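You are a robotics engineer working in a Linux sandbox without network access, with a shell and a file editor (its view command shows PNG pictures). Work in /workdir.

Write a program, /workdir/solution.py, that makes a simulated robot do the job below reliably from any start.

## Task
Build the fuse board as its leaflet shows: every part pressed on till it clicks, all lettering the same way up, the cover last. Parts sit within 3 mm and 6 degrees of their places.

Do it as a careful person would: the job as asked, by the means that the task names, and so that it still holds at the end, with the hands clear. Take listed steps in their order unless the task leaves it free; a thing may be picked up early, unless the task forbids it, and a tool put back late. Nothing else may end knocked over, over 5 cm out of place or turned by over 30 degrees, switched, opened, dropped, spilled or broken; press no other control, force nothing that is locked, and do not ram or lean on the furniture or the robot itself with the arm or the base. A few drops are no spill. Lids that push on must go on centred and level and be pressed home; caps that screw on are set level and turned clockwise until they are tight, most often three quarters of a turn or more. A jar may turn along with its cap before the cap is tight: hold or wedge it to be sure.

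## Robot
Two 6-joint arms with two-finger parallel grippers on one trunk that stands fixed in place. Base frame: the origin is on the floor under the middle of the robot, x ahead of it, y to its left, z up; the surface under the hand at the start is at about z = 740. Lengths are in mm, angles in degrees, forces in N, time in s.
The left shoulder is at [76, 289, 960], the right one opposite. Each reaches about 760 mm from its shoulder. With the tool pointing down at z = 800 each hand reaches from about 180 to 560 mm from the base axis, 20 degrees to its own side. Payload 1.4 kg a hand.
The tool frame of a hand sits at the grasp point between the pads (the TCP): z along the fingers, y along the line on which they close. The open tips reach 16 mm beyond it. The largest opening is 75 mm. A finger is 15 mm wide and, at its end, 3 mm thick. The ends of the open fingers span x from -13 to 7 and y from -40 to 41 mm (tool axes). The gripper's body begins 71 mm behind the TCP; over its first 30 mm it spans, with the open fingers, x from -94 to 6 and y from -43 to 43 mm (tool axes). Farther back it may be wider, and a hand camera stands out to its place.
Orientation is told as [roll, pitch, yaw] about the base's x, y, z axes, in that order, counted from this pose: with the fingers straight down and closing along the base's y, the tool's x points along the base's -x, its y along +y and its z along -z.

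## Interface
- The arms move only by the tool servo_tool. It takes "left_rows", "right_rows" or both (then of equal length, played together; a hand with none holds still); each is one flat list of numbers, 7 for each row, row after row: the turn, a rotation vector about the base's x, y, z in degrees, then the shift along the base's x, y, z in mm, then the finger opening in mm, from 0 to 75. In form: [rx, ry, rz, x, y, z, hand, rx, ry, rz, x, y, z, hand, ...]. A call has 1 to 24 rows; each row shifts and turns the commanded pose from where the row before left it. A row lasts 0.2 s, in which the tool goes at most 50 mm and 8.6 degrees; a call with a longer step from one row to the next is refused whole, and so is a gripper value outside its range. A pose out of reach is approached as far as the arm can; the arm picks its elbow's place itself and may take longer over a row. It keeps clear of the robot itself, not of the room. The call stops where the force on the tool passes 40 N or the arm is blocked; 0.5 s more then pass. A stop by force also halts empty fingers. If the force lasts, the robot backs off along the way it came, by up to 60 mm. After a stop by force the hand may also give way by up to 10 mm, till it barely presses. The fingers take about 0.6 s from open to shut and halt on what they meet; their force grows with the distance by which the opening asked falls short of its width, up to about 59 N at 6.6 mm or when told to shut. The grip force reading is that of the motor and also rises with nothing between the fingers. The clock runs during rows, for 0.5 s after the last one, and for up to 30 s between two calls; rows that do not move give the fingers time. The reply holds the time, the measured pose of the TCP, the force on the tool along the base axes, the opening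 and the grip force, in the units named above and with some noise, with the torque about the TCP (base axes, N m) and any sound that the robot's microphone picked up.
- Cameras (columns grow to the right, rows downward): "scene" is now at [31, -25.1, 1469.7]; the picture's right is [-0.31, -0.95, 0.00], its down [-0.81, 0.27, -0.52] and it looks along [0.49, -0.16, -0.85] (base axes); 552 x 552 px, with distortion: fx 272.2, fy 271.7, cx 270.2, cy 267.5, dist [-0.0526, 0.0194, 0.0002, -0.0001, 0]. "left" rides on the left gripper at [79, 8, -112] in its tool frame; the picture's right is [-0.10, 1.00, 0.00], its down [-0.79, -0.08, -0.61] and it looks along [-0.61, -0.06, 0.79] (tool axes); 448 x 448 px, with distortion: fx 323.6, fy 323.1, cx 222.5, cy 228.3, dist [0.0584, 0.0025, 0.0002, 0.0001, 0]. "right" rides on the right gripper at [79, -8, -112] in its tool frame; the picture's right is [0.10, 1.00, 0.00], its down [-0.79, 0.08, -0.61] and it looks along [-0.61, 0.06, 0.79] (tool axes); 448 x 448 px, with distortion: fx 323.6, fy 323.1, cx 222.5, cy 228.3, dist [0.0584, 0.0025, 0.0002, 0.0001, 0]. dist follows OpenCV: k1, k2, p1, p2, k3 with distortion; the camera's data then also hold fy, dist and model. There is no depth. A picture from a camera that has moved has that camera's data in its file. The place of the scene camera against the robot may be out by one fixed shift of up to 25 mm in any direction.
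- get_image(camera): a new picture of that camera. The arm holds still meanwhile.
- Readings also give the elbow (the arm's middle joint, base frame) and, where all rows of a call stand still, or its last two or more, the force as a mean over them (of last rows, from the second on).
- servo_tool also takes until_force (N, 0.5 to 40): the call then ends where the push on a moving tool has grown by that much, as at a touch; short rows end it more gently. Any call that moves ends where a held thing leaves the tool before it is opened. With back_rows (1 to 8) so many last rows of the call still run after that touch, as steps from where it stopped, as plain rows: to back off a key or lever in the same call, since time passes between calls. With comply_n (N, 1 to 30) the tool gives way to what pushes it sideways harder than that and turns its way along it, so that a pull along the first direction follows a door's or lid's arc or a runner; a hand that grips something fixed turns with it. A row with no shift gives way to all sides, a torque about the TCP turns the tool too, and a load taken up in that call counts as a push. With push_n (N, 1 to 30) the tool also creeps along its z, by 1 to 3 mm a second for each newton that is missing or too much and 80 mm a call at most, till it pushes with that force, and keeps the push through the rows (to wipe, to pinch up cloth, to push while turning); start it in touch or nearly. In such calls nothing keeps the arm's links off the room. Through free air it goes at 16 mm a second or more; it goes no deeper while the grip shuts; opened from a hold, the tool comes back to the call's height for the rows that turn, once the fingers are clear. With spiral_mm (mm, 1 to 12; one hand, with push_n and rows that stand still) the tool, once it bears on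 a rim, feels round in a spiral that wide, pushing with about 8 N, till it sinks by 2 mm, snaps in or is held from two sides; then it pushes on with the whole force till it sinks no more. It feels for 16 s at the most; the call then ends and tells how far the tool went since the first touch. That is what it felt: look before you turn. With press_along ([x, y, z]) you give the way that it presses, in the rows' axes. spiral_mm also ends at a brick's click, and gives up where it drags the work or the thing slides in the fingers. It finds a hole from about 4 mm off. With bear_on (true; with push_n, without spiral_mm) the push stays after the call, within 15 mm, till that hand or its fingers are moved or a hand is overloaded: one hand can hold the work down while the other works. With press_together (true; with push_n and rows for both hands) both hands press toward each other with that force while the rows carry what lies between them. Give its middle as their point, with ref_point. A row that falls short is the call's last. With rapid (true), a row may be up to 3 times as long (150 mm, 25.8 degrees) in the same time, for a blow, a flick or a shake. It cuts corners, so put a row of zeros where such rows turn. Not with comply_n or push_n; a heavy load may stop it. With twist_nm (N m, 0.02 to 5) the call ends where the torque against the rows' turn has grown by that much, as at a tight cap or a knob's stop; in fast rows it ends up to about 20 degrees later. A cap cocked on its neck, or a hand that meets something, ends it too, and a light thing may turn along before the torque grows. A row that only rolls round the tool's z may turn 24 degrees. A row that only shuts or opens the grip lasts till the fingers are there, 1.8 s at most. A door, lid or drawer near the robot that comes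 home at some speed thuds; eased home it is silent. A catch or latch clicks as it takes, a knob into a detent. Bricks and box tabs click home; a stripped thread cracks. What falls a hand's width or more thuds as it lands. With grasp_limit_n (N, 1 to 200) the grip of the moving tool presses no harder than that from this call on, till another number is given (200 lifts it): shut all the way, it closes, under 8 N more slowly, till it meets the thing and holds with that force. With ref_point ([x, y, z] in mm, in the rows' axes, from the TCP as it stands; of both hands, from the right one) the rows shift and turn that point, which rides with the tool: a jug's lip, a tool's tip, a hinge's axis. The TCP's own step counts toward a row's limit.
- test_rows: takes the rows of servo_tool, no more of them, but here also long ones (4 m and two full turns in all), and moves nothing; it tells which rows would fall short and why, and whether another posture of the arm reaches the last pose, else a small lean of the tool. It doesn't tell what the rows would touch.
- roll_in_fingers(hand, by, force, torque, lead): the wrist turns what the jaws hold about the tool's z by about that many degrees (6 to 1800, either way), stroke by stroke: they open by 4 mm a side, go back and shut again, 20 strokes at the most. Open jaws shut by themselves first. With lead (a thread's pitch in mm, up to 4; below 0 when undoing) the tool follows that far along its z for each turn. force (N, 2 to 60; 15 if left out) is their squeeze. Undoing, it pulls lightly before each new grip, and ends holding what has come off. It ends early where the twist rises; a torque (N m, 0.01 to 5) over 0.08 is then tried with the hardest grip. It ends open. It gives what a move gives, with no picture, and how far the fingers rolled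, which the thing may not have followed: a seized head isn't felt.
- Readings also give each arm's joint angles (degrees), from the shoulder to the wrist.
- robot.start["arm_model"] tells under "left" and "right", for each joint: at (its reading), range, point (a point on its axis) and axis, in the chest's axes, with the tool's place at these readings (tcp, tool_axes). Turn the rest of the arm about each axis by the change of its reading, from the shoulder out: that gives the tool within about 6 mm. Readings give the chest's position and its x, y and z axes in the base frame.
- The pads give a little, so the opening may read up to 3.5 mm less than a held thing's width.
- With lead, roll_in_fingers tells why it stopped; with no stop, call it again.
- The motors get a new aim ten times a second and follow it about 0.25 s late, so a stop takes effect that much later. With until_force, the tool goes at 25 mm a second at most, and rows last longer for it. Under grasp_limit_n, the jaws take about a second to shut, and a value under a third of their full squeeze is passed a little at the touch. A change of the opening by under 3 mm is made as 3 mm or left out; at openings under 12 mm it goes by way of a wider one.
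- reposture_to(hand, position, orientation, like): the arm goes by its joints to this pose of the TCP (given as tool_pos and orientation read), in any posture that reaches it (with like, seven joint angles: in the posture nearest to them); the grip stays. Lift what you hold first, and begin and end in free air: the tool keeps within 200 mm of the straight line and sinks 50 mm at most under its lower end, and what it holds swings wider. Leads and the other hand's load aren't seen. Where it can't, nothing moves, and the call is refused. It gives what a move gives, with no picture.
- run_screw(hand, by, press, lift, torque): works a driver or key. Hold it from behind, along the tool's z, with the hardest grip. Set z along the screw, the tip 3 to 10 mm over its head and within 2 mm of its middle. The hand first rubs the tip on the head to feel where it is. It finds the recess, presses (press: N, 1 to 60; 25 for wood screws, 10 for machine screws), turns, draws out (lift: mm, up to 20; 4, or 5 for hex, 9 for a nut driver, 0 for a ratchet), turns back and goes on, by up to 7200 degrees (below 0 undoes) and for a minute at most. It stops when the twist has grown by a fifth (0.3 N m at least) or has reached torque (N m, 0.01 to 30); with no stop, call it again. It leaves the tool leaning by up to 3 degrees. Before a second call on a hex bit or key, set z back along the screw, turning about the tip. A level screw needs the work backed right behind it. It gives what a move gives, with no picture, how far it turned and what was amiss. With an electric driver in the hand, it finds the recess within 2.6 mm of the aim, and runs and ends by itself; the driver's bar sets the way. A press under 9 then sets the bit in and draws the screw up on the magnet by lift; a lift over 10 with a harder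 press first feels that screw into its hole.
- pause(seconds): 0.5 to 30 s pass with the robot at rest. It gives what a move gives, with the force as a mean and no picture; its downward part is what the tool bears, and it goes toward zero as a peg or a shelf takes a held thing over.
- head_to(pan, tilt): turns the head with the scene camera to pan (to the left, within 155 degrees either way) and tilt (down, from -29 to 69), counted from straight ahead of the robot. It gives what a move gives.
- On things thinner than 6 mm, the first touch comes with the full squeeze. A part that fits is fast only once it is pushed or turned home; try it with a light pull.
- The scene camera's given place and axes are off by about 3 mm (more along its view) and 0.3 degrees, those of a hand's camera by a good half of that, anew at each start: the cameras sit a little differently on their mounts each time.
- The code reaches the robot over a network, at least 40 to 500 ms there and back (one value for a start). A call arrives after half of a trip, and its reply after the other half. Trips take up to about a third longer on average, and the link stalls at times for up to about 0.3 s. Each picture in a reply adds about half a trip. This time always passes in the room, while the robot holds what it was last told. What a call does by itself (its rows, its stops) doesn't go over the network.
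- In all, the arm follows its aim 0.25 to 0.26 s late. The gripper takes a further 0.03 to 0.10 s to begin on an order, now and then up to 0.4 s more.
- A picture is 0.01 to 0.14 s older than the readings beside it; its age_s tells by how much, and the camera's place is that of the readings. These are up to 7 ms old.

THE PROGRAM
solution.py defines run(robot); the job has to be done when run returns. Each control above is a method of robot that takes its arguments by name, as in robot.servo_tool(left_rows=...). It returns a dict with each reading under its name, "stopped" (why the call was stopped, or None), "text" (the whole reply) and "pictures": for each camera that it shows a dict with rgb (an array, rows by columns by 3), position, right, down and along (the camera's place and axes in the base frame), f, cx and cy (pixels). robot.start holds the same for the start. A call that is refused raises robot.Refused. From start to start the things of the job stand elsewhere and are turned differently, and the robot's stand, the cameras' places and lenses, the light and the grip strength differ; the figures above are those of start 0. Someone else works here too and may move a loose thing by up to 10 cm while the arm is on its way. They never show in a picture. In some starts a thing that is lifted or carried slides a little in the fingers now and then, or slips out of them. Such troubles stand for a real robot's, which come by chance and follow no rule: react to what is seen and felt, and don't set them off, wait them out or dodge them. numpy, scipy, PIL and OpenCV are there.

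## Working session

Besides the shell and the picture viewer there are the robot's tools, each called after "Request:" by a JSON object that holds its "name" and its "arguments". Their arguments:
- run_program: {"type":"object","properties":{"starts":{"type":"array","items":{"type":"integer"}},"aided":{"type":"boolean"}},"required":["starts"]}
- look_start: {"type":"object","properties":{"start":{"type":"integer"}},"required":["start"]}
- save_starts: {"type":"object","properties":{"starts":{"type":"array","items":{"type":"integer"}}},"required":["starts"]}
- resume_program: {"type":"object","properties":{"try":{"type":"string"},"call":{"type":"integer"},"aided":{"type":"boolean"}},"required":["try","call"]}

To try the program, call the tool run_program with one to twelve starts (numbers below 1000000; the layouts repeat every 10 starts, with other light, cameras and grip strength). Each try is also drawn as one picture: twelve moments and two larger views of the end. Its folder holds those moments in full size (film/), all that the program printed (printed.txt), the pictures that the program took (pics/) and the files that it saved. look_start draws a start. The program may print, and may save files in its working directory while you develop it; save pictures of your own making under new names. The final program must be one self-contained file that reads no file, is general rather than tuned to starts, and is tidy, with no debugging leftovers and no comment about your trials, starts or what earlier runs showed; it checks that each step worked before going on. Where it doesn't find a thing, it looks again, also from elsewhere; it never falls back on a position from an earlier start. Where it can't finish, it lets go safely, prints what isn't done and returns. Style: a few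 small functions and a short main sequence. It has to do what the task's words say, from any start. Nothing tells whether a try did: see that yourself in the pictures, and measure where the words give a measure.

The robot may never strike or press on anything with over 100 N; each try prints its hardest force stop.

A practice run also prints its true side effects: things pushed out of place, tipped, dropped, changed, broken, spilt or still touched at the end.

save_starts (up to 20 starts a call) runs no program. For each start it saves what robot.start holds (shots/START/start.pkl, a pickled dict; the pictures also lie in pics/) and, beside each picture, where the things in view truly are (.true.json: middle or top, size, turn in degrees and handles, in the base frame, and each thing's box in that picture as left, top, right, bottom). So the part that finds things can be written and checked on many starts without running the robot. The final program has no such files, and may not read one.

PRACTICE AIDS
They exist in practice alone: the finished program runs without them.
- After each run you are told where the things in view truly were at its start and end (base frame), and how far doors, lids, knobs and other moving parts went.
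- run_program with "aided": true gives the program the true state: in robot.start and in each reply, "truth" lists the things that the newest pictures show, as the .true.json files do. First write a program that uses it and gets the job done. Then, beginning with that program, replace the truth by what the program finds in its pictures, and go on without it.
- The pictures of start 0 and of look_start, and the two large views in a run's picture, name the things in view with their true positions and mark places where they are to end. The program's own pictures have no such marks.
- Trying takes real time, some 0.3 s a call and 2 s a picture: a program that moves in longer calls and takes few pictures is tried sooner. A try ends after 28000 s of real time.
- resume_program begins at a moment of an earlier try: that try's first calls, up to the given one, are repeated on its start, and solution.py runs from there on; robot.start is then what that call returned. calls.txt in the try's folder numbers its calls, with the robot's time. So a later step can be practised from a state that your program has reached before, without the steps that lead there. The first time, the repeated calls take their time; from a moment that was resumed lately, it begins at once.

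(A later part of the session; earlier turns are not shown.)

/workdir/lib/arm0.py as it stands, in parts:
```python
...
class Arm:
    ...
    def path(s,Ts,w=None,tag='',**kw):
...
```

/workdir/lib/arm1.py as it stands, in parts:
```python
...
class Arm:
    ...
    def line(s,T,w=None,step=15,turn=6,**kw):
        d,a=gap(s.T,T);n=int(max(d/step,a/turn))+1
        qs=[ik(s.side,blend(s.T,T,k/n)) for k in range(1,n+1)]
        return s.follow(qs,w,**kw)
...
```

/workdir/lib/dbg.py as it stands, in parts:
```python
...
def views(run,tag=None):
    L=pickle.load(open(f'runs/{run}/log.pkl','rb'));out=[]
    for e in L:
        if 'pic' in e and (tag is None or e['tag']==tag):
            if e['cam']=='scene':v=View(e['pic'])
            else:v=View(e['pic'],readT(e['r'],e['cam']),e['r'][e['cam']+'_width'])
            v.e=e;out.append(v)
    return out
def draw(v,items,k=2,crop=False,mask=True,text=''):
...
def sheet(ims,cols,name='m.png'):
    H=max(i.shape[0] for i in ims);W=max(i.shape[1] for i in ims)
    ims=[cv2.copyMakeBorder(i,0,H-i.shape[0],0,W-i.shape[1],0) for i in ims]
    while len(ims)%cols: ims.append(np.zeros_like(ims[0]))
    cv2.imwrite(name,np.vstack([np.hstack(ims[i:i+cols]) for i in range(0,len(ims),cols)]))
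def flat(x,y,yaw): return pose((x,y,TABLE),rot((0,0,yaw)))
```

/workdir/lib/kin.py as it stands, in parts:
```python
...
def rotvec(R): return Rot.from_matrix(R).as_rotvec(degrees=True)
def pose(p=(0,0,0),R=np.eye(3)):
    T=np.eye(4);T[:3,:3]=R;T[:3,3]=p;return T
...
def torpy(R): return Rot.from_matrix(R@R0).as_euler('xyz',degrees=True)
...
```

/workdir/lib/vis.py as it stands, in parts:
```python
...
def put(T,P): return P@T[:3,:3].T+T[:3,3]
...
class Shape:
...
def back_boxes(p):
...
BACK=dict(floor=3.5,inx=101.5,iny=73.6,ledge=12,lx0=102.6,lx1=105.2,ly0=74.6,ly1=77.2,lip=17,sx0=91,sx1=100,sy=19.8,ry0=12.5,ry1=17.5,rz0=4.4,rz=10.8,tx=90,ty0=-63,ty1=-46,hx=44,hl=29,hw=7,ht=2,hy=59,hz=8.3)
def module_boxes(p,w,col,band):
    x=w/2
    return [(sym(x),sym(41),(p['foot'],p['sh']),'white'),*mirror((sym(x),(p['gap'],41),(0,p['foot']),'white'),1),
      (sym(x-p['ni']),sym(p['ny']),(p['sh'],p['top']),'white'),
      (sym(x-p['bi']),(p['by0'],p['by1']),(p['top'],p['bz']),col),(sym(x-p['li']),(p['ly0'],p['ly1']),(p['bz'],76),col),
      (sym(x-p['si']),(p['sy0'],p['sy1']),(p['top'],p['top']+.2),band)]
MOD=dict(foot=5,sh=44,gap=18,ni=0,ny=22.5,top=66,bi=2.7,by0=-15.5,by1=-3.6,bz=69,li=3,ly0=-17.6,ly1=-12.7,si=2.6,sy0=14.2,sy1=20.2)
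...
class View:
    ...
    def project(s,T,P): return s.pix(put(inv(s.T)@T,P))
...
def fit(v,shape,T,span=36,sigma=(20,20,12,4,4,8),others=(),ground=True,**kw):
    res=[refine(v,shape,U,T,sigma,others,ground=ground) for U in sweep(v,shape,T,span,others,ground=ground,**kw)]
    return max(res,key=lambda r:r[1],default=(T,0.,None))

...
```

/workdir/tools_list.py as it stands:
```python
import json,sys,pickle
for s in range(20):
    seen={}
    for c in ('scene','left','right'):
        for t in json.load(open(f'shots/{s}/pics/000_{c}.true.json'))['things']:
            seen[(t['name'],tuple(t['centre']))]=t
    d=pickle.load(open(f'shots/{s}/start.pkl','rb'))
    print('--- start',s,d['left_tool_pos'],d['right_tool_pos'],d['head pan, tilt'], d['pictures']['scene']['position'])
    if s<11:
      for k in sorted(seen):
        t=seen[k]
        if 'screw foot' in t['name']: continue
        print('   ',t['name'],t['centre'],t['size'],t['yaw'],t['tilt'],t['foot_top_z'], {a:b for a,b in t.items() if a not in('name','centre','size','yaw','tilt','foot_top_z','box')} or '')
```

View /workdir/m.png

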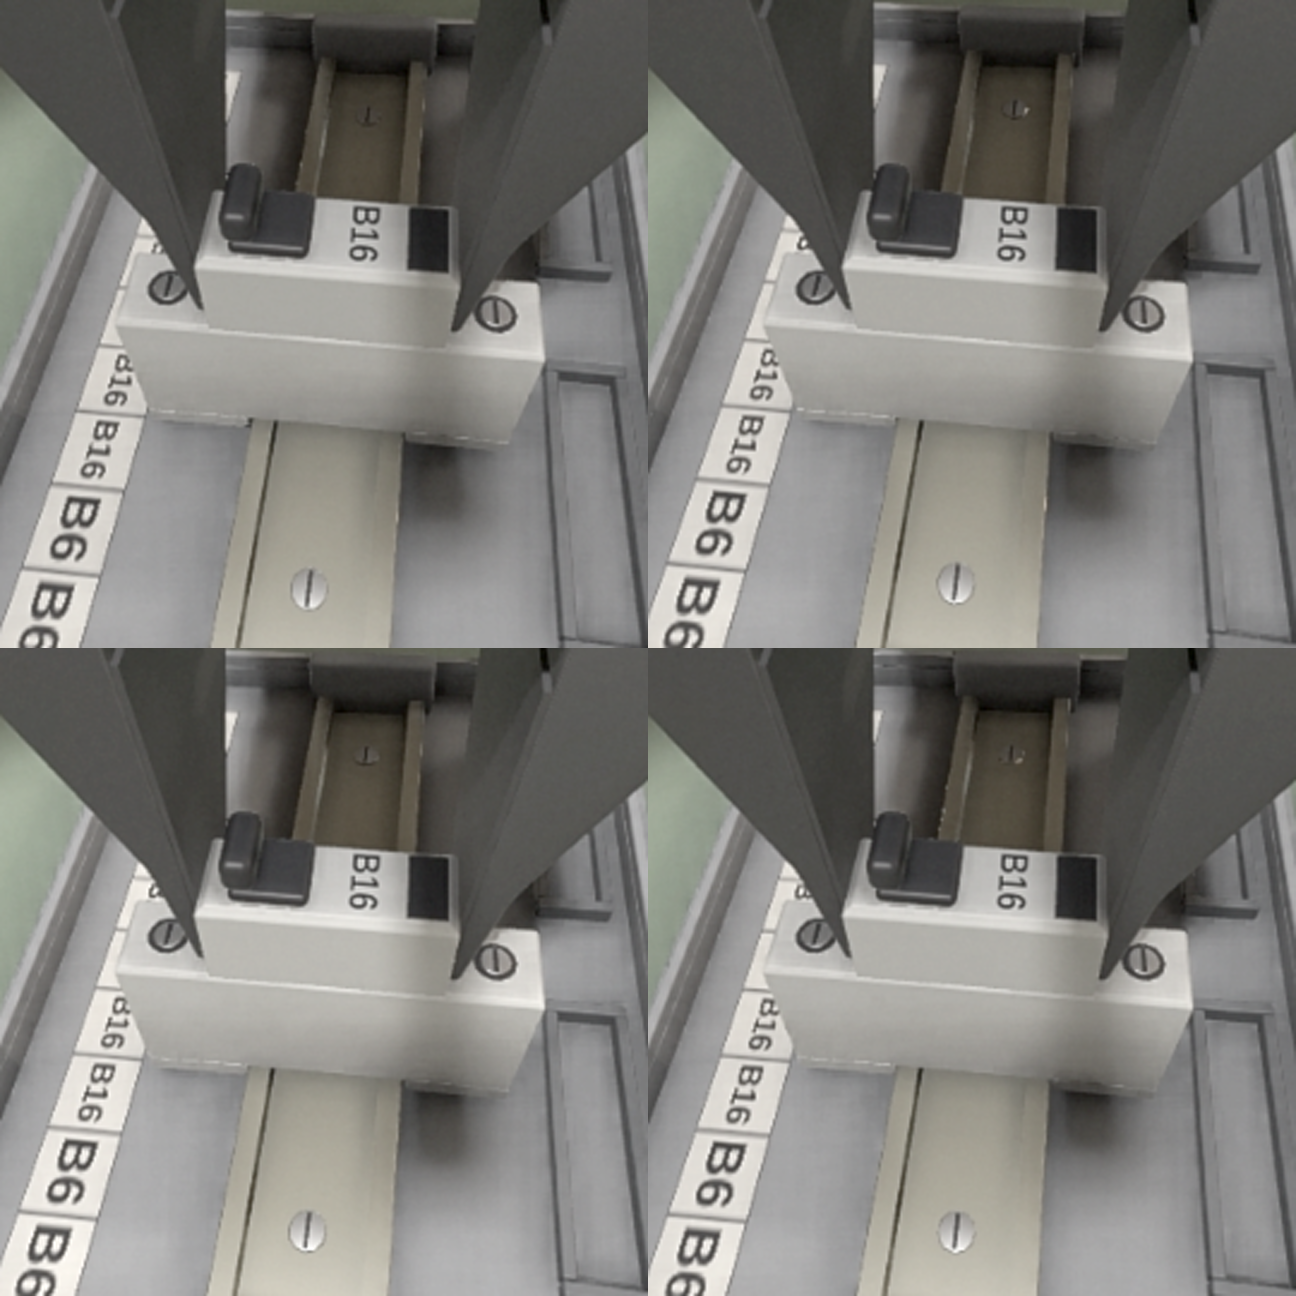

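```bash
cd /workdir; python3 - <<'E'
import pickle,sys
sys.path.insert(0,'/workdir/lib')
L=pickle.load(open('/workdir/runs/009_start4/log.pkl','rb'))
for e in L:
    if 'pic' in e and e.get('truth'):
        print(e['tag'],e['r']['time'])
        for o in e['truth']:
            if 'back' in str(o)[:60] or 'B16' in str(o) or 'black' in str(o): print('   ',str(o)[:330])
E
python3 tools_list.py | head -30; cat shots/4/pics/000_scene.true.json | head -60
```

```text
part 6.8
    {'name': 'fuse board back', 'centre': [369.0, -137.0, 752.0], 'size': [218.0, 162.0, 24.0], 'yaw': -93.0, 'tilt': 0, 'foot_top_z': [740.0, 764.0]}
    {'name': 'black lever breaker', 'centre': [480.0, 58.0, 778.0], 'size': [18.0, 82.0, 76.0], 'yaw': -79.0, 'tilt': 0, 'foot_top_z': [740.0, 816.0]}
    {'name': 'black lever breaker', 'centre': [352.0, 43.0, 778.0], 'size': [18.0, 82.0, 76.0], 'yaw': -53.0, 'tilt': 0, 'foot_top_z': [740.0, 816.0]}
part 9.5
    {'name': 'fuse board back', 'centre': [369.0, -137.0, 752.0], 'size': [218.0, 162.0, 24.0], 'yaw': -93.0, 'tilt': 0, 'foot_top_z': [740.0, 764.0]}
    {'name': 'black lever breaker', 'centre': [480.0, 58.0, 778.0], 'size': [18.0, 82.0, 76.0], 'yaw': -79.0, 'tilt': 0, 'foot_top_z': [740.0, 816.0]}
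    {'name': 'black lever breaker', 'centre': [352.0, 43.0, 778.0], 'size': [18.0, 82.0, 76.0], 'yaw': -53.0, 'tilt': 0, 'foot_top_z': [740.0, 816.0]}
part 11.9
    {'name': 'fuse board back', 'centre': [369.0, -137.0, 752.0], 'size': [218.0, 162.0, 24.0], 'yaw': -93.0, 'tilt': 0, 'foot_top_z': [740.0, 764.0]}
    {'name': 'black lever breaker', 'centre': [480.0, 58.0, 778.0], 'size': [18.0, 82.0, 76.0], 'yaw': -79.0, 'tilt': 0, 'foot_top_z': [740.0, 816.0]}
    {'name': 'black lever breaker', 'centre': [352.0, 43.0, 778.0], 'size': [18.0, 82.0, 76.0], 'yaw': -53.0, 'tilt': 0, 'foot_top_z': [740.0, 816.0]}
held 18.5
    {'name': 'fuse board back', 'centre': [369.0, -137.0, 752.0], 'size': [218.0, 162.0, 24.0], 'yaw': -93.0, 'tilt': 0, 'foot_top_z': [740.0, 764.0]}
    {'name': 'black lever breaker', 'centre': [480.0, 58.0, 778.0], 'size': [18.0, 82.0, 76.0], 'yaw': -79.0, 'tilt': 0, 'foot_top_z': [740.0, 816.0]}
    {'name': 'black lever breaker', 'centre': [353.0, 45.0, 864.0], 'size': [18.0, 82.0, 76.0], 'yaw': -54.0, 'tilt': 0, 'foot_top_z': [825.0, 902.0]}
back 23.1
    {'name': 'fuse board back', 'centre': [369.0, -137.0, 752.0], 'size': [218.0, 162.0, 24.0], 'yaw': -93.0, 'tilt': 0, 'foot_top_z': [740.0, 764.0]}
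    {'name': 'black lever breaker', 'centre': [480.0, 58.0, 778.0], 'size': [18.0, 82.0, 76.0], 'yaw': -79.0, 'tilt': 0, 'foot_top_z': [740.0, 816.0]}
    {'name': 'black lever breaker', 'centre': [370.0, -160.0, 823.0], 'size': [18.0, 82.0, 76.0], 'yaw': -89.0, 'tilt': 1, 'foot_top_z': [784.0, 862.0]}
back 26.1
    {'name': 'fuse board back', 'centre': [369.0, -137.0, 752.0], 'size': [218.0, 162.0, 24.0], 'yaw': -93.0, 'tilt': 0, 'foot_top_z': [740.0, 764.0]}
    {'name': 'black lever breaker', 'centre': [480.0, 58.0, 778.0], 'size': [18.0, 82.0, 76.0], 'yaw': -79.0, 'tilt': 0, 'foot_top_z': [740.0, 816.0]}
    {'name': 'black lever breaker', 'centre': [369.0, -162.0, 803.0], 'size': [18.0, 82.0, 76.0], 'yaw': -92.0, 'tilt': 1, 'foot_top_z': [765.0, 842.0]}
back 28.4
    {'name': 'fuse board back', 'centre': [369.0, -137.0, 752.0], 'size': [218.0, 162.0, 24.0], 'yaw': -93.0, 'tilt': 0, 'foot_top_z': [740.0, 764.0]}
    {'name': 'black lever breaker', 'centre': [480.0, 58.0, 778.0], 'size': [18.0, 82.0, 76.0], 'yaw': -79.0, 'tilt': 0, 'foot_top_z': [740.0, 816.0]}
    {'name': 'black lever breaker', 'centre': [370.0, -164.0, 792.0], 'size': [18.0, 82.0, 76.0], 'yaw': -92.0, 'tilt': 2, 'foot_top_z': [753.0, 832.0]}
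press 31.4
    {'name': 'fuse board back', 'centre': [369.0, -137.0, 752.0], 'size': [218.0, 162.0, 24.0], 'yaw': -93.0, 'tilt': 0, 'foot_top_z': [740.0, 764.0]}
    {'name': 'black lever breaker', 'centre': [480.0, 58.0, 778.0], 'size': [18.0, 82.0, 76.0], 'yaw': -79.0, 'tilt': 0, 'foot_top_z': [740.0, 816.0]}
    {'name': 'black lever breaker', 'centre': [369.0, -166.0, 786.0], 'size': [18.0, 82.0, 76.0], 'yaw': -91.0, 'tilt': 3, 'foot_top_z': [747.0, 826.0]}
press 37.4
    {'name': 'fuse board back', 'centre': [369.0, -137.0, 752.0], 'size': [218.0, 162.0, 24.0], 'yaw': -93.0, 'tilt': 0, 'foot_top_z': [740.0, 764.0]}
    {'name': 'black lever breaker', 'centre': [480.0, 58.0, 778.0], 'size': [18.0, 82.0, 76.0], 'yaw': -79.0, 'tilt': 0, 'foot_top_z': [740.0, 816.0]}
    {'name': 'black lever breaker', 'centre': [369.0, -167.0, 784.0], 'size': [18.0, 82.0, 76.0], 'yaw': -91.0, 'tilt': 3, 'foot_top_z': [744.0, 824.0]}
press 43.3
    {'name': 'fuse board back', 'centre': [369.0, -137.0, 752.0], 'size': [218.0, 162.0, 24.0], 'yaw': -93.0, 'tilt': 0, 'foot_top_z': [740.0, 764.0]}
    {'name': 'black lever breaker', 'centre': [480.0, 58.0, 778.0], 'size': [18.0, 82.0, 76.0], 'yaw': -79.0, 'tilt': 0, 'foot_top_z': [740.0, 816.0]}
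    {'name': 'black lever breaker', 'centre': [369.0, -167.0, 784.0], 'size': [18.0, 82.0, 76.0], 'yaw': -91.0, 'tilt': 3, 'foot_top_z': [744.0, 824.0]}
press 49.2
    {'name': 'fuse board back', 'centre': [369.0, -137.0, 752.0], 'size': [218.0, 162.0, 24.0], 'yaw': -93.0, 'tilt': 0, 'foot_top_z': [740.0, 764.0]}
    {'name': 'black lever breaker', 'centre': [480.0, 58.0, 778.0], 'size': [18.0, 82.0, 76.0], 'yaw': -79.0, 'tilt': 0, 'foot_top_z': [740.0, 816.0]}
    {'name': 'black lever breaker', 'centre': [369.0, -167.0, 784.0], 'size': [18.0, 82.0, 76.0], 'yaw': -91.0, 'tilt': 3, 'foot_top_z': [744.0, 824.0]}
press 55.1
    {'name': 'fuse board back', 'centre': [369.0, -137.0, 752.0], 'size': [218.0, 162.0, 24.0], 'yaw': -93.0, 'tilt': 0, 'foot_top_z': [740.0, 764.0]}
    {'name': 'black lever breaker', 'centre': [480.0, 58.0, 778.0], 'size': [18.0, 82.0, 76.0], 'yaw': -79.0, 'tilt': 0, 'foot_top_z': [740.0, 816.0]}
    {'name': 'black lever breaker', 'centre': [369.0, -167.0, 784.0], 'size': [18.0, 82.0, 76.0], 'yaw': -91.0, 'tilt': 3, 'foot_top_z': [744.0, 824.0]}
press 61.1
    {'name': 'fuse board back', 'centre': [369.0, -137.0, 752.0], 'size': [218.0, 162.0, 24.0], 'yaw': -93.0, 'tilt': 0, 'foot_top_z': [740.0, 764.0]}
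    {'name': 'black lever breaker', 'centre': [480.0, 58.0, 778.0], 'size': [18.0, 82.0, 76.0], 'yaw': -79.0, 'tilt': 0, 'foot_top_z': [740.0, 816.0]}
    {'name': 'black lever breaker', 'centre': [370.0, -166.0, 784.0], 'size': [18.0, 82.0, 76.0], 'yaw': -92.0, 'tilt': 3, 'foot_top_z': [744.0, 825.0]}
end 66.5
    {'name': 'fuse board back', 'centre': [368.0, -137.0, 752.0], 'size': [218.0, 162.0, 24.0], 'yaw': -93.0, 'tilt': 0, 'foot_top_z': [740.0, 764.0]}
    {'name': 'black lever breaker', 'centre': [480.0, 58.0, 778.0], 'size': [18.0, 82.0, 76.0], 'yaw': -79.0, 'tilt': 0, 'foot_top_z': [740.0, 816.0]}
    {'name': 'black lever breaker', 'centre': [419.0, -167.0, 791.0], 'size': [18.0, 82.0, 76.0], 'yaw': -101.0, 'tilt': 78, 'foot_top_z': [743.0, 840.0]}
 66.5
    {'name': 'fuse board back', 'centre': [368.0, -137.0, 752.0], 'size': [218.0, 162.0, 24.0], 'yaw': -93.0, 'tilt': 0, 'foot_top_z': [740.0, 764.0]}
    {'name': 'black lever breaker', 'centre': [480.0, 58.0, 778.0], 'size': [18.0, 82.0, 76.0], 'yaw': -79.0, 'tilt': 0, 'foot_top_z': [740.0, 816.0]}
    {'name': 'black lever breaker', 'centre': [419.0, -167.0, 791.0], 'size': [18.0, 82.0, 76.0], 'yaw': -101.0, 'tilt': 78, 'foot_top_z': [743.0, 840.0]}
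--- start 0 [319.6, 88.0, 956.8] [346.1, -258.0, 954.4] [-18.1, 58.7] [  31.   -25.1 1469.7]
    black lever breaker [382.0, 20.0, 778.0] [18.0, 82.0, 76.0] -101.0 0 [740.0, 816.0] 
    black lever breaker [508.0, 35.0, 778.0] [18.0, 82.0, 76.0] -103.0 0 [740.0, 816.0] 
    blue lever breaker [517.0, 88.0, 778.0] [18.0, 82.0, 76.0] -87.0 0 [740.0, 816.0] 
    blue neutral bar [355.0, -254.0, 746.0] [56.0, 12.0, 28.0] 179.0 90 [740.0, 752.0] 
    fault current breaker [586.0, -358.0, 758.0] [36.0, 82.0, 76.0] 96.0 90 [740.0, 775.0] 
    fuse board back [454.0, -106.0, 752.0] [218.0, 162.0, 24.0] 174.0 0 [740.0, 764.0] 
    fuse board cover [370.0, -433.0, 771.0] [218.0, 162.0, 63.0] -88.0 0 [740.0, 803.0] 
    green earth bar [474.0, -263.0, 746.0] [56.0, 12.0, 28.0] -151.0 90 [740.0, 752.0] 
    green lever breaker [441.0, 187.0, 778.0] [18.0, 82.0, 76.0] -61.0 0 [740.0, 816.0] 
    green lever breaker [594.0, 204.0, 778.0] [18.0, 82.0, 76.0] -80.0 0 [740.0, 816.0] 
    main isolator [581.0, -471.0, 758.0] [36.0, 82.0, 76.0] -115.0 90 [740.0, 775.0] 
    thick pine block [445.0, 370.0, 753.0] [120.0, 120.0, 27.0] -90.0 0 [740.0, 767.0] 
    yellow lever breaker [358.0, 87.0, 778.0] [18.0, 82.0, 76.0] -67.0 0 [740.0, 816.0] 
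--- start 1 [297.3, 395.5, 951.0] [299.4, -260.3, 1001.1] [-24.1, 58.5] [  28.3  -33.3 1470. ]
    black lever breaker [466.0, -6.0, 778.0] [18.0, 82.0, 76.0] -79.0 0 [740.0, 816.0] 
    black lever breaker [606.0, -44.0, 778.0] [18.0, 82.0, 76.0] -73.0 0 [740.0, 816.0] 
    blue lever breaker [501.0, 53.0, 778.0] [18.0, 82.0, 76.0] -99.0 0 [740.0, 816.0] 
    blue neutral bar [498.0, -413.0, 746.0] [56.0, 12.0, 28.0] 82.0 90 [740.0, 752.0] 
    fault current breaker [590.0, -383.0, 758.0] [36.0, 82.0, 76.0] 140.0 90 [740.0, 775.0] 
    fuse board back [473.0, -194.0, 752.0] [218.0, 162.0, 24.0] -92.0 0 [740.0, 764.0] 
    fuse board cover [364.0, -456.0, 771.0] [218.0, 162.0, 63.0] -75.0 0 [740.0, 803.0] 
    green earth bar [554.0, 128.0, 746.0] [56.0, 12.0, 28.0] 30.0 90 [740.0, 752.0] 
    green lever breaker [340.0, 114.0, 778.0] [18.0, 82.0, 76.0] -104.0 0 [740.0, 816.0] 
    green lever breaker [691.0, 60.0, 778.0] [18.0, 82.0, 76.0] -64.0 0 [740.0, 816.0] 
    main isolator [630.0, -574.0, 758.0] [36.0, 82.0, 76.0] 95.0 90 [740.0, 775.0] 
    thick pine block [445.0, 320.0, 753.0] [120.0, 120.0, 27.0] -90.0 0 [740.0, 767.0] 
    yellow lever breaker [361.0, 28.0, 778.0] [18.0, 82.0, 76.0] -103.0 0 [740.0, 816.0] 
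--- start 2 [327.6, 78.3, 954.2] [297.5, -150.4, 1009.9] [-17.9, 57.7] [  32.6  -25.4 1471.1]
    black lever breaker [408.0, 19.0, 778.0] [18.0, 82.0, 76.0] -107.0 0 [740.0, 816.0] 
{"time_s": 0.0, "things": [{"name": "fuse board back", "centre": [369.0, -137.0, 752.0], "size": [218.0, 162.0, 24.0], "yaw": -93.0, "tilt": 0, "foot_top_z": [740.0, 764.0], "box": [207, 233, 299, 307]}, {"name": "blue neutral bar", "centre": [230.0, 25.0, 746.0], "size": [56.0, 12.0, 28.0], "yaw": -180.0, "tilt": 90, "foot_top_z": [740.0, 752.0], "box": [205, 324, 223, 348]}, {"name": "green earth bar", "centre": [481.0, -299.0, 746.0], "size": [56.0, 12.0, 28.0], "yaw": -58.0, "tilt": 90, "foot_top_z": [740.0, 752.0], "box": [278, 211, 294, 228]}, {"name": "main isolator", "centre": [476.0, -404.0, 758.0], "size": [36.0, 82.0, 76.0], "yaw": -93.0, "tilt": 90, "foot_top_z": [740.0, 775.0], "box": [300, 196, 329, 224]}, {"name": "fault current breaker", "centre": [518.0, -143.0, 758.0], "size": [36.0, 82.0, 76.0], "yaw": 12.0, "tilt": 90, "foot_top_z": [740.0, 775.0], "box": [221, 213, 253, 243]}, {"name": "yellow lever breaker", "centre": [274.0, 121.0, 778.0], "size": [18.0, 82.0, 76.0], "yaw": -91.0, "tilt": 0, "foot_top_z": [740.0, 816.0], "box": [158, 316, 181, 353]}, {"name": "blue lever breaker", "centre": [494.0, 99.0, 778.0], "size": [18.0, 82.0, 76.0], "yaw": -89.0, "tilt": 0, "foot_top_z": [740.0, 816.0], "box": [146, 244, 167, 276]}, {"name": "black lever breaker", "centre": [480.0, 58.0, 778.0], "size": [18.0, 82.0, 76.0], "yaw": -79.0, "tilt": 0, "foot_top_z": [740.0, 816.0], "box": [162, 244, 184, 274]}, {"name": "black lever breaker", "centre": [352.0, 43.0, 778.0], "size": [18.0, 82.0, 76.0], "yaw": -53.0, "tilt": 0, "foot_top_z": [740.0, 816.0], "box": [174, 283, 207, 308]},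 {"name": "green lever breaker", "centre": [467.0, 153.0, 778.0], "size": [18.0, 82.0, 76.0], "yaw": -66.0, "tilt": 0, "foot_top_z": [740.0, 816.0], "box": [126, 261, 155, 290]}, {"name": "green lever breaker", "centre": [345.0, 186.0, 778.0], "size": [18.0, 82.0, 76.0], "yaw": -91.0, "tilt": 0, "foot_top_z": [740.0, 816.0], "box": [126, 301, 148, 337]}, {"name": "fuse board cover", "centre": [301.0, -424.0, 771.0], "size": [218.0, 162.0, 63.0], "yaw": -82.0, "tilt": 0, "foot_top_z": [740.0, 803.0], "box": [305, 208, 391, 292]}, {"name": "screw foot", "centre": [305.0, 410.0, 766.0], "size": [48.0, 48.0, 38.0], "yaw": -90.0, "tilt": 0, "foot_top_z": [747.0, 785.0], "box": [32, 359, 58, 381]}, {"name": "screw foot", "centre": [305.0, 330.0, 766.0], "size": [48.0, 48.0, 38.0], "yaw": -90.0, "tilt": 0, "foot_top_z": [747.0, 785.0], "box": [68, 345, 92, 367]}, {"name": "screw foot", "centre": [385.0, 410.0, 766.0], "size": [48.0, 48.0, 38.0], "yaw": -90.0, "tilt": 0, "foot_top_z": [747.0, 785.0], "box": [30, 328, 55, 349]}, {"name": "thick pine block", "centre": [345.0, 370.0, 753.0], "size": [120.0, 120.0, 27.0], "yaw": -90.0, "tilt": 0, "foot_top_z": [740.0, 767.0], "box": [38, 317, 99, 384]}]}
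```

```bash
cd /workdir; cat > t.py <<'E'
import sys;sys.path.insert(0,'lib')
from dbg import *
V=views('009_start4')
back=Shape(back_boxes(BACK),3);sh=Shape(module_boxes(MOD,17.6,'black','black'),1.5)
G=pose((0,0,66),rpy(0,0,180))
H=inv(G)@pose((1.1,-1.03,2.08),np.eye(3))
H=inv(G)
ims=[]
B=pose((366,-143,735.4),rot((-1.4,-.3,-96.3)))
v=V[3];T,sc,_=fit(v,sh,v.tool@H,span=12,sigma=(5,5,5,5,5,5));H=inv(v.tool)@T;print(G@H,sc);ims.append(draw(v,[(sh,T)],3,660))
for i in (4,5,6,7,8,10):
    v=V[i]
    B,sc,cov=fit(v,back,B,others=[(sh,v.tool@H)],span=8)
    rel=inv(B)@v.tool@H
    tr=[o for o in v.e['truth'] if o['name'].startswith('black')][1]
    c=put(inv(flat(369,-137,-93)),np.array(tr['centre']))
    print(i,'%.2f'%sc,'B',B[:3,3],rotvec(B[:3,:3]@rot((0,0,96.3))),'centre',put(rel,np.array([0,0,38])),rotvec(rel[:3,:3]),'true',c,tr['yaw']+93,tr['tilt'])
    if i in(4,6,8): ims.append(cv2.resize(draw(v,[(sh,v.tool@H),(back,B)],3)[:,:],(660,660),interpolation=cv2.INTER_AREA))
sheet(ims,2)
E
python3 t.py
```

```text
[[ 1.   -0.   -0.01  0.55]
 [ 0.    1.    0.   -1.67]
 [ 0.01 -0.    1.    0.67]
 [ 0.    0.    0.    1.  ]] 0.6828940057202566
4 0.42 B [ 366.62 -138.51  735.16] [-1.21  0.7  -0.04] centre [28.76 -1.6  82.4 ] [-0.37  0.67  3.51] true [22.92  2.2  83.  ] 4.0 1
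5 0.42 B [ 368.39 -142.62  732.85] [-1.3  -1.62 -0.37] centre [25.39  1.16 65.16] [-2.84  0.84  0.36] true [24.97  1.31 63.  ] 1.0 1
6 0.51 B [ 366.96 -149.64  737.45] [-1.8  -0.09 -0.14] centre [22.08  1.15 49.86] [-3.06 -0.4   0.73] true [26.91  2.41 52.  ] 1.0 2
7 0.47 B [ 366.79 -148.52  736.01] [-1.39  0.96 -0.18] centre [24.32 -1.3  45.7 ] [-3.04 -0.94  1.54] true [28.96  1.52 46.  ] 2.0 3
8 0.47 B [ 367.44 -147.47  735.63] [-1.31  0.92 -0.17] centre [25.44 -1.25 43.19] [-3.08 -1.02  1.43] true [29.96  1.57 44.  ] 2.0 3
10 0.49 B [ 367.3  -147.46  734.38] [-1.34  1.07 -0.15] centre [25.14 -1.12 43.24] [-3.03 -1.18  1.4 ] true [29.96  1.57 44.  ] 2.0 3
```

View /workdir/m.png

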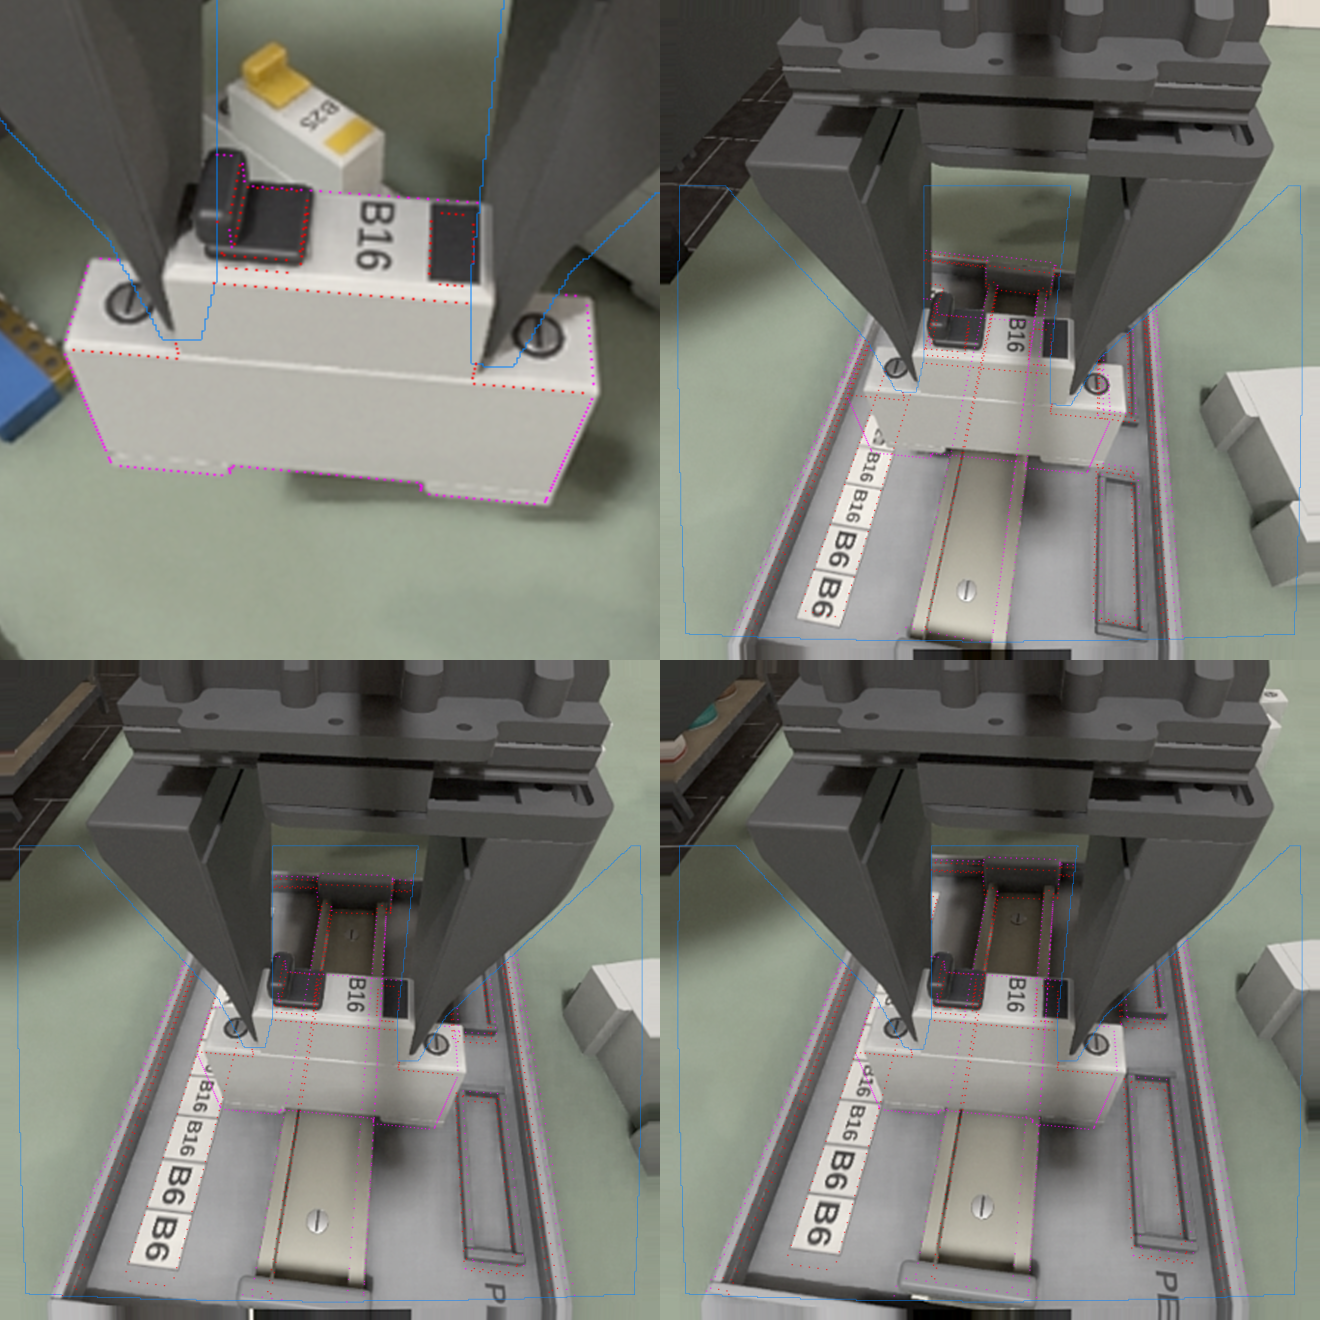

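```bash
cd /workdir; cat lib/calib.py; cat > t.py <<'E'
import sys;sys.path.insert(0,'lib')
from dbg import *
V=views('005_start4')
print([(i,v.e['tag'],v.e['cam']) for i,v in enumerate(V)])
back=Shape(back_boxes(BACK),3)
ims=[]
for i,v in enumerate(V):
    if v.tool is None: continue
    B,sc,cov=fit(v,back,flat(369,-137,-93))
    print(i,v.e['tag'],'%.2f'%sc,B[:3,3],rotvec(B[:3,:3]),v.tool[:3,3],torpy(v.tool[:3,:3]))
    if sc>.45:
        k=5;xs=np.arange(-115,115,1/k)+.5/k;ys=np.arange(88,-88,-1/k)-.5/k
        P=np.stack(list(np.meshgrid(xs,ys))+[np.full((len(ys),len(xs)),3.6)],-1)
        uv=v.project(B,P).astype(np.float32)
        im=cv2.remap(v.rgb[...,::-1],uv,None,cv2.INTER_CUBIC)
        cv2.imwrite(f'/tmp/rect{i}.png',im)
E
python3 t.py
```

```text
from dbg import *
def calibrate(make,p,obs,step,fixed=(),rounds=((4,1.2),(3,1),(3,1),(2,.7),(2,.7),(2,.7),(1.5,.6),(1.5,.6)),psig=3.):
    """obs: list of [view,T,args]"""
    p=dict(p);p0=dict(p);names=[k for k in p if k not in fixed];m=len(names)
    for reach,blur in rounds:
        H=np.eye(m)/psig**2;g=np.array([p[k]-p0[k] for k in names])/psig**2;rs=[]
        for o in obs:
            v,T,args=o[:3]
            sh=Shape(make(p,*args),step)
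            T,sc,_=refine(v,sh,T,T,(20,20,20,8,8,8),stages=((reach,blur),));o[1]=T
            E=v.edges(sh,T,most=3000);goal,w=measure(v,E,T,reach,blur)
            res=lambda U,P:((v.project(U,P)-goal)*E['n']).sum(1)
            r=res(T,E['P']);c=put(T,sh.mid)
            Jp=np.column_stack([(res(nudge(T,e*.01,c),E['P'])-r)/.01 for e in np.eye(6)])
            Jq=[];B=sh.B[E['i']];S=sh.S[E['i']]
            for k in names:
                q=dict(p);q[k]+=.01;bx=make(q,*args)
                lo=np.array([[min(x) for x in b[:3]] for b in bx]);hi=np.array([[max(x) for x in b[:3]] for b in bx])
                dP=np.where(S>0,(hi-sh.hi)[B],np.where(S<0,(lo-sh.lo)[B],0))
                Jq.append((res(T,E['P']+dP)-r)/.01)
            Jq=np.array(Jq).T;W=w/(1+(r/(.4*reach))**2)**2
            A=Jp.T@(Jp*W[:,None])+np.eye(6)*.01;Bm=Jp.T@(Jq*W[:,None])
            H+=Jq.T@(Jq*W[:,None])-Bm.T@np.linalg.solve(A,Bm);g+=Jq.T@(W*r)-Bm.T@np.linalg.solve(A,Jp.T@(W*r))
            rs.append((sc,np.sqrt((W*r*r).sum()/W.sum())))
        d=-np.linalg.solve(H,g)
        for k,x in zip(names,d):p[k]+=1.3*x
        print(np.mean(rs,0),np.abs(d).max())
    print({k:round(float(x),1) for k,x in p.items()});print(dict(zip(names,np.sqrt(np.diag(np.linalg.inv(H))).round(2).tolist())))
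    return p
[(0, '', 'scene'), (1, 'back', 'right'), (2, 'back', 'right'), (3, 'back', 'right'), (4, 'back', 'right'), (5, 'back', 'right'), (6, 'back', 'right'), (7, 'back', 'right'), (8, 'back', 'right'), (9, 'back', 'right'), (10, 'back', 'right'), (11, 'back', 'right'), (12, 'back', 'right'), (13, 'back', 'right'), (14, 'blue neutral bar', 'right'), (15, 'blue neutral bar', 'right'), (16, 'green earth bar', 'right'), (17, 'green earth bar', 'right'), (18, 'green earth bar', 'right'), (19, 'fault current breaker', 'right'), (20, 'fault current breaker', 'right'), (21, 'main isolator', 'right'), (22, 'main isolator', 'right'), (23, 'main isolator', 'right'), (24, 'cover', 'right'), (25, 'cover', 'right'), (26, 'cover', 'right'), (27, 'cover', 'right'), (28, 'yellow', 'left'), (29, 'yellow', 'left'), (30, 'yellow', 'left'), (31, 'yellow', 'left'), (32, 'yellow', 'left'), (33, 'yellow', 'left')]
1 back 0.45 [ 365.29 -146.73  737.4 ] [ -0.62  -1.12 -96.38] [ 360.3 -123.5  984.7] [ -0.5  -0.4 -78.9]
2 back 0.50 [ 366.89 -148.17  732.78] [ -1.73   0.16 -96.51] [ 371.5 -135.2  891.2] [  0.6  -0.2 -80.3]
3 back 0.57 [ 365.33 -148.87  731.32] [ -0.88  -0.22 -95.94] [ 352.5 -130.   982.7] [  0.7  -0.8 -31.6]
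4 back 0.62 [ 368.3  -146.49  732.88] [ -1.28  -0.23 -96.43] [ 370.  -134.4  889.3] [  0.2  -0.5 -30.6]
5 back 0.61 [ 365.67 -146.71  734.87] [ -1.62  -0.05 -96.03] [ 351.7 -145.3  970.5] [-0.5  1.5 18.3]
6 back 0.65 [ 367.53 -143.36  735.44] [ -1.87  -0.05 -96.35] [ 368.7 -137.2  890.8] [-0.2 -0.5 18.8]
7 back 0.46 [ 365.87 -148.48  739.72] [ -1.    -0.94 -96.13] [ 361.7 -160.5  971.1] [ 0.6  1.2 68.6]
8 back 0.46 [ 365.73 -142.18  735.62] [ -1.19  -0.68 -96.27] [ 370.8 -139.7  890.9] [-0.6 -0.3 70.6]
9 back 0.50 [ 364.39 -143.69  732.42] [ -2.37   1.1  -96.48] [ 378.6 -156.1  970.1] [  1.5   0.3 118.9]
10 back 0.56 [ 364.64 -144.6   735.28] [ -1.3   -0.58 -96.28] [ 371.5 -140.1  889.8] [ -0.4   0.3 120.4]
11 back 0.70 [ 369.17 -150.01  736.5 ] [ -1.07  -1.09 -96.08] [349.8 -90.5 863.7] [  0.4 -18.5 -69.7]
12 back 0.71 [ 373.16 -144.06  732.56] [  0.29   0.15 -96.4 ] [ 316.8 -137.7  857.2] [ -1.5 -19.   -0.4]
13 back 0.53 [ 364.16 -140.97  733.39] [ -2.49   0.87 -96.44] [ 366.9 -188.   860.7] [ -0.9 -19.2  89.5]
14 blue neutral bar 0.79 [ 366.17 -147.01  736.79] [  0.8   -1.01 -95.37] [241.   27.2 826.9] [0.9 0.5 0.5]
15 blue neutral bar 0.00 [ 369. -137.  740.] [ -0.  -0. -93.] [228.1  37.3 827.4] [ 0.6 -0.8 88.8]
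16 green earth bar 0.00 [ 369. -137.  740.] [ -0.  -0. -93.] [ 481.6 -311.2  828.8] [  0.8   0.1 -89. ]
17 green earth bar 0.27 [ 372.86 -129.37  730.16] [ -2.66  -1.77 -96.14] [ 495.8 -301.5  830.3] [ 0.2 -0.4 -1.3]
18 green earth bar 0.65 [ 378.47 -135.23  742.04] [  0.36  -0.15 -96.99] [ 480.9 -285.8  834.2] [-0.9 -0.4 88.8]
19 fault current breaker 0.71 [ 369.48 -134.72  732.52] [  0.3   -3.14 -96.07] [ 520.  -158.7  846.7] [  0.7   0.6 -89.7]
20 fault current breaker 0.77 [ 364.92 -131.88  736.  ] [  1.65   0.94 -97.36] [ 517.5 -129.6  841.2] [-0.7 -0.8 88.6]
21 main isolator 0.00 [ 369. -137.  740.] [ -0.  -0. -93.] [ 477.5 -419.1  843.3] [  0.7  -0.3 -89.3]
22 main isolator 0.00 [ 369. -137.  740.] [ -0.  -0. -93.] [ 491.6 -406.8  844.3] [-0.1 -0.6 -1.5]
23 main isolator 0.47 [ 379.57 -127.87  732.71] [ -2.28   1.3  -96.66] [ 477.4 -391.6  845.7] [-0.8  0.  88.5]
24 cover 0.00 [ 369. -137.  740.] [ -0.  -0. -93.] [ 313.8 -408.5  989.4] [   0.5   -0.2 -109. ]
25 cover 0.83 [ 373.98 -143.3   740.68] [  1.79   2.08 -96.82] [ 284.6 -409.1  988.2] [  0.   -0.2 -51.6]
26 cover 0.71 [ 379.05 -142.96  731.5 ] [ -1.72   1.56 -96.02] [ 277.5 -424.9  988.1] [-0.2 -0.2 -1.9]
27 cover 0.51 [ 379.84 -140.75  729.28] [ -1.61   0.87 -96.16] [ 294.4 -444.9  989.2] [-0.5  0.1 58.2]
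28 yellow 0.77 [ 363.55 -141.87  739.08] [ -0.68  -0.46 -94.41] [263.9 106.3 880.5] [   0.4   -1.4 -129. ]
29 yellow 0.63 [ 368.75 -141.6   732.97] [  0.39   0.56 -93.74] [268.4 105.7 873.1] [ -0.8  -0.6 -91.4]
30 yellow 0.68 [ 367.67 -134.04  733.5 ] [  0.75   1.35 -93.63] [283.5 111.1 873.6] [ -1.   -0.8 -31.4]
31 yellow 0.79 [ 364.15 -134.    739.01] [ -2.24  -2.02 -93.68] [286.1 122.6 869.4] [ 0.2  1.3 18.7]
32 yellow 0.00 [ 369. -137.  740.] [ -0.  -0. -93.] [277.4 131.8 871.8] [ 1.3  0.9 58.6]
33 yellow 0.60 [ 369.02 -134.49  735.38] [  0.84   1.03 -93.67] [235.1 141.6 868.8] [ -1.3 -23.4 -28.8]
```

```bash
cd /workdir; python3 - <<'E'
import cv2,numpy as np
ims=[cv2.imread(f'/tmp/rect{i}.png') for i in (11,12)]
out=[]
for im in ims:
    im=(255*(im/np.percentile(im,99.5)).clip(0,1)**.8).astype(np.uint8)
    for x in range(-110,111,10):
        cv2.line(im,((x+115)*5,0),((x+115)*5,8),(0,255,255),1);cv2.putText(im,str(x),((x+115)*5-12,20),0,.35,(0,255,255),1)
    for y in range(-80,81,10):
        cv2.line(im,(0,(88-y)*5),(8,(88-y)*5),(0,255,255),1);cv2.putText(im,str(y),(9,(88-y)*5+4),0,.35,(0,255,255),1)
    out.append(im)
cv2.imwrite('m.png',np.vstack(out))
E
```

```text
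(no output)
```

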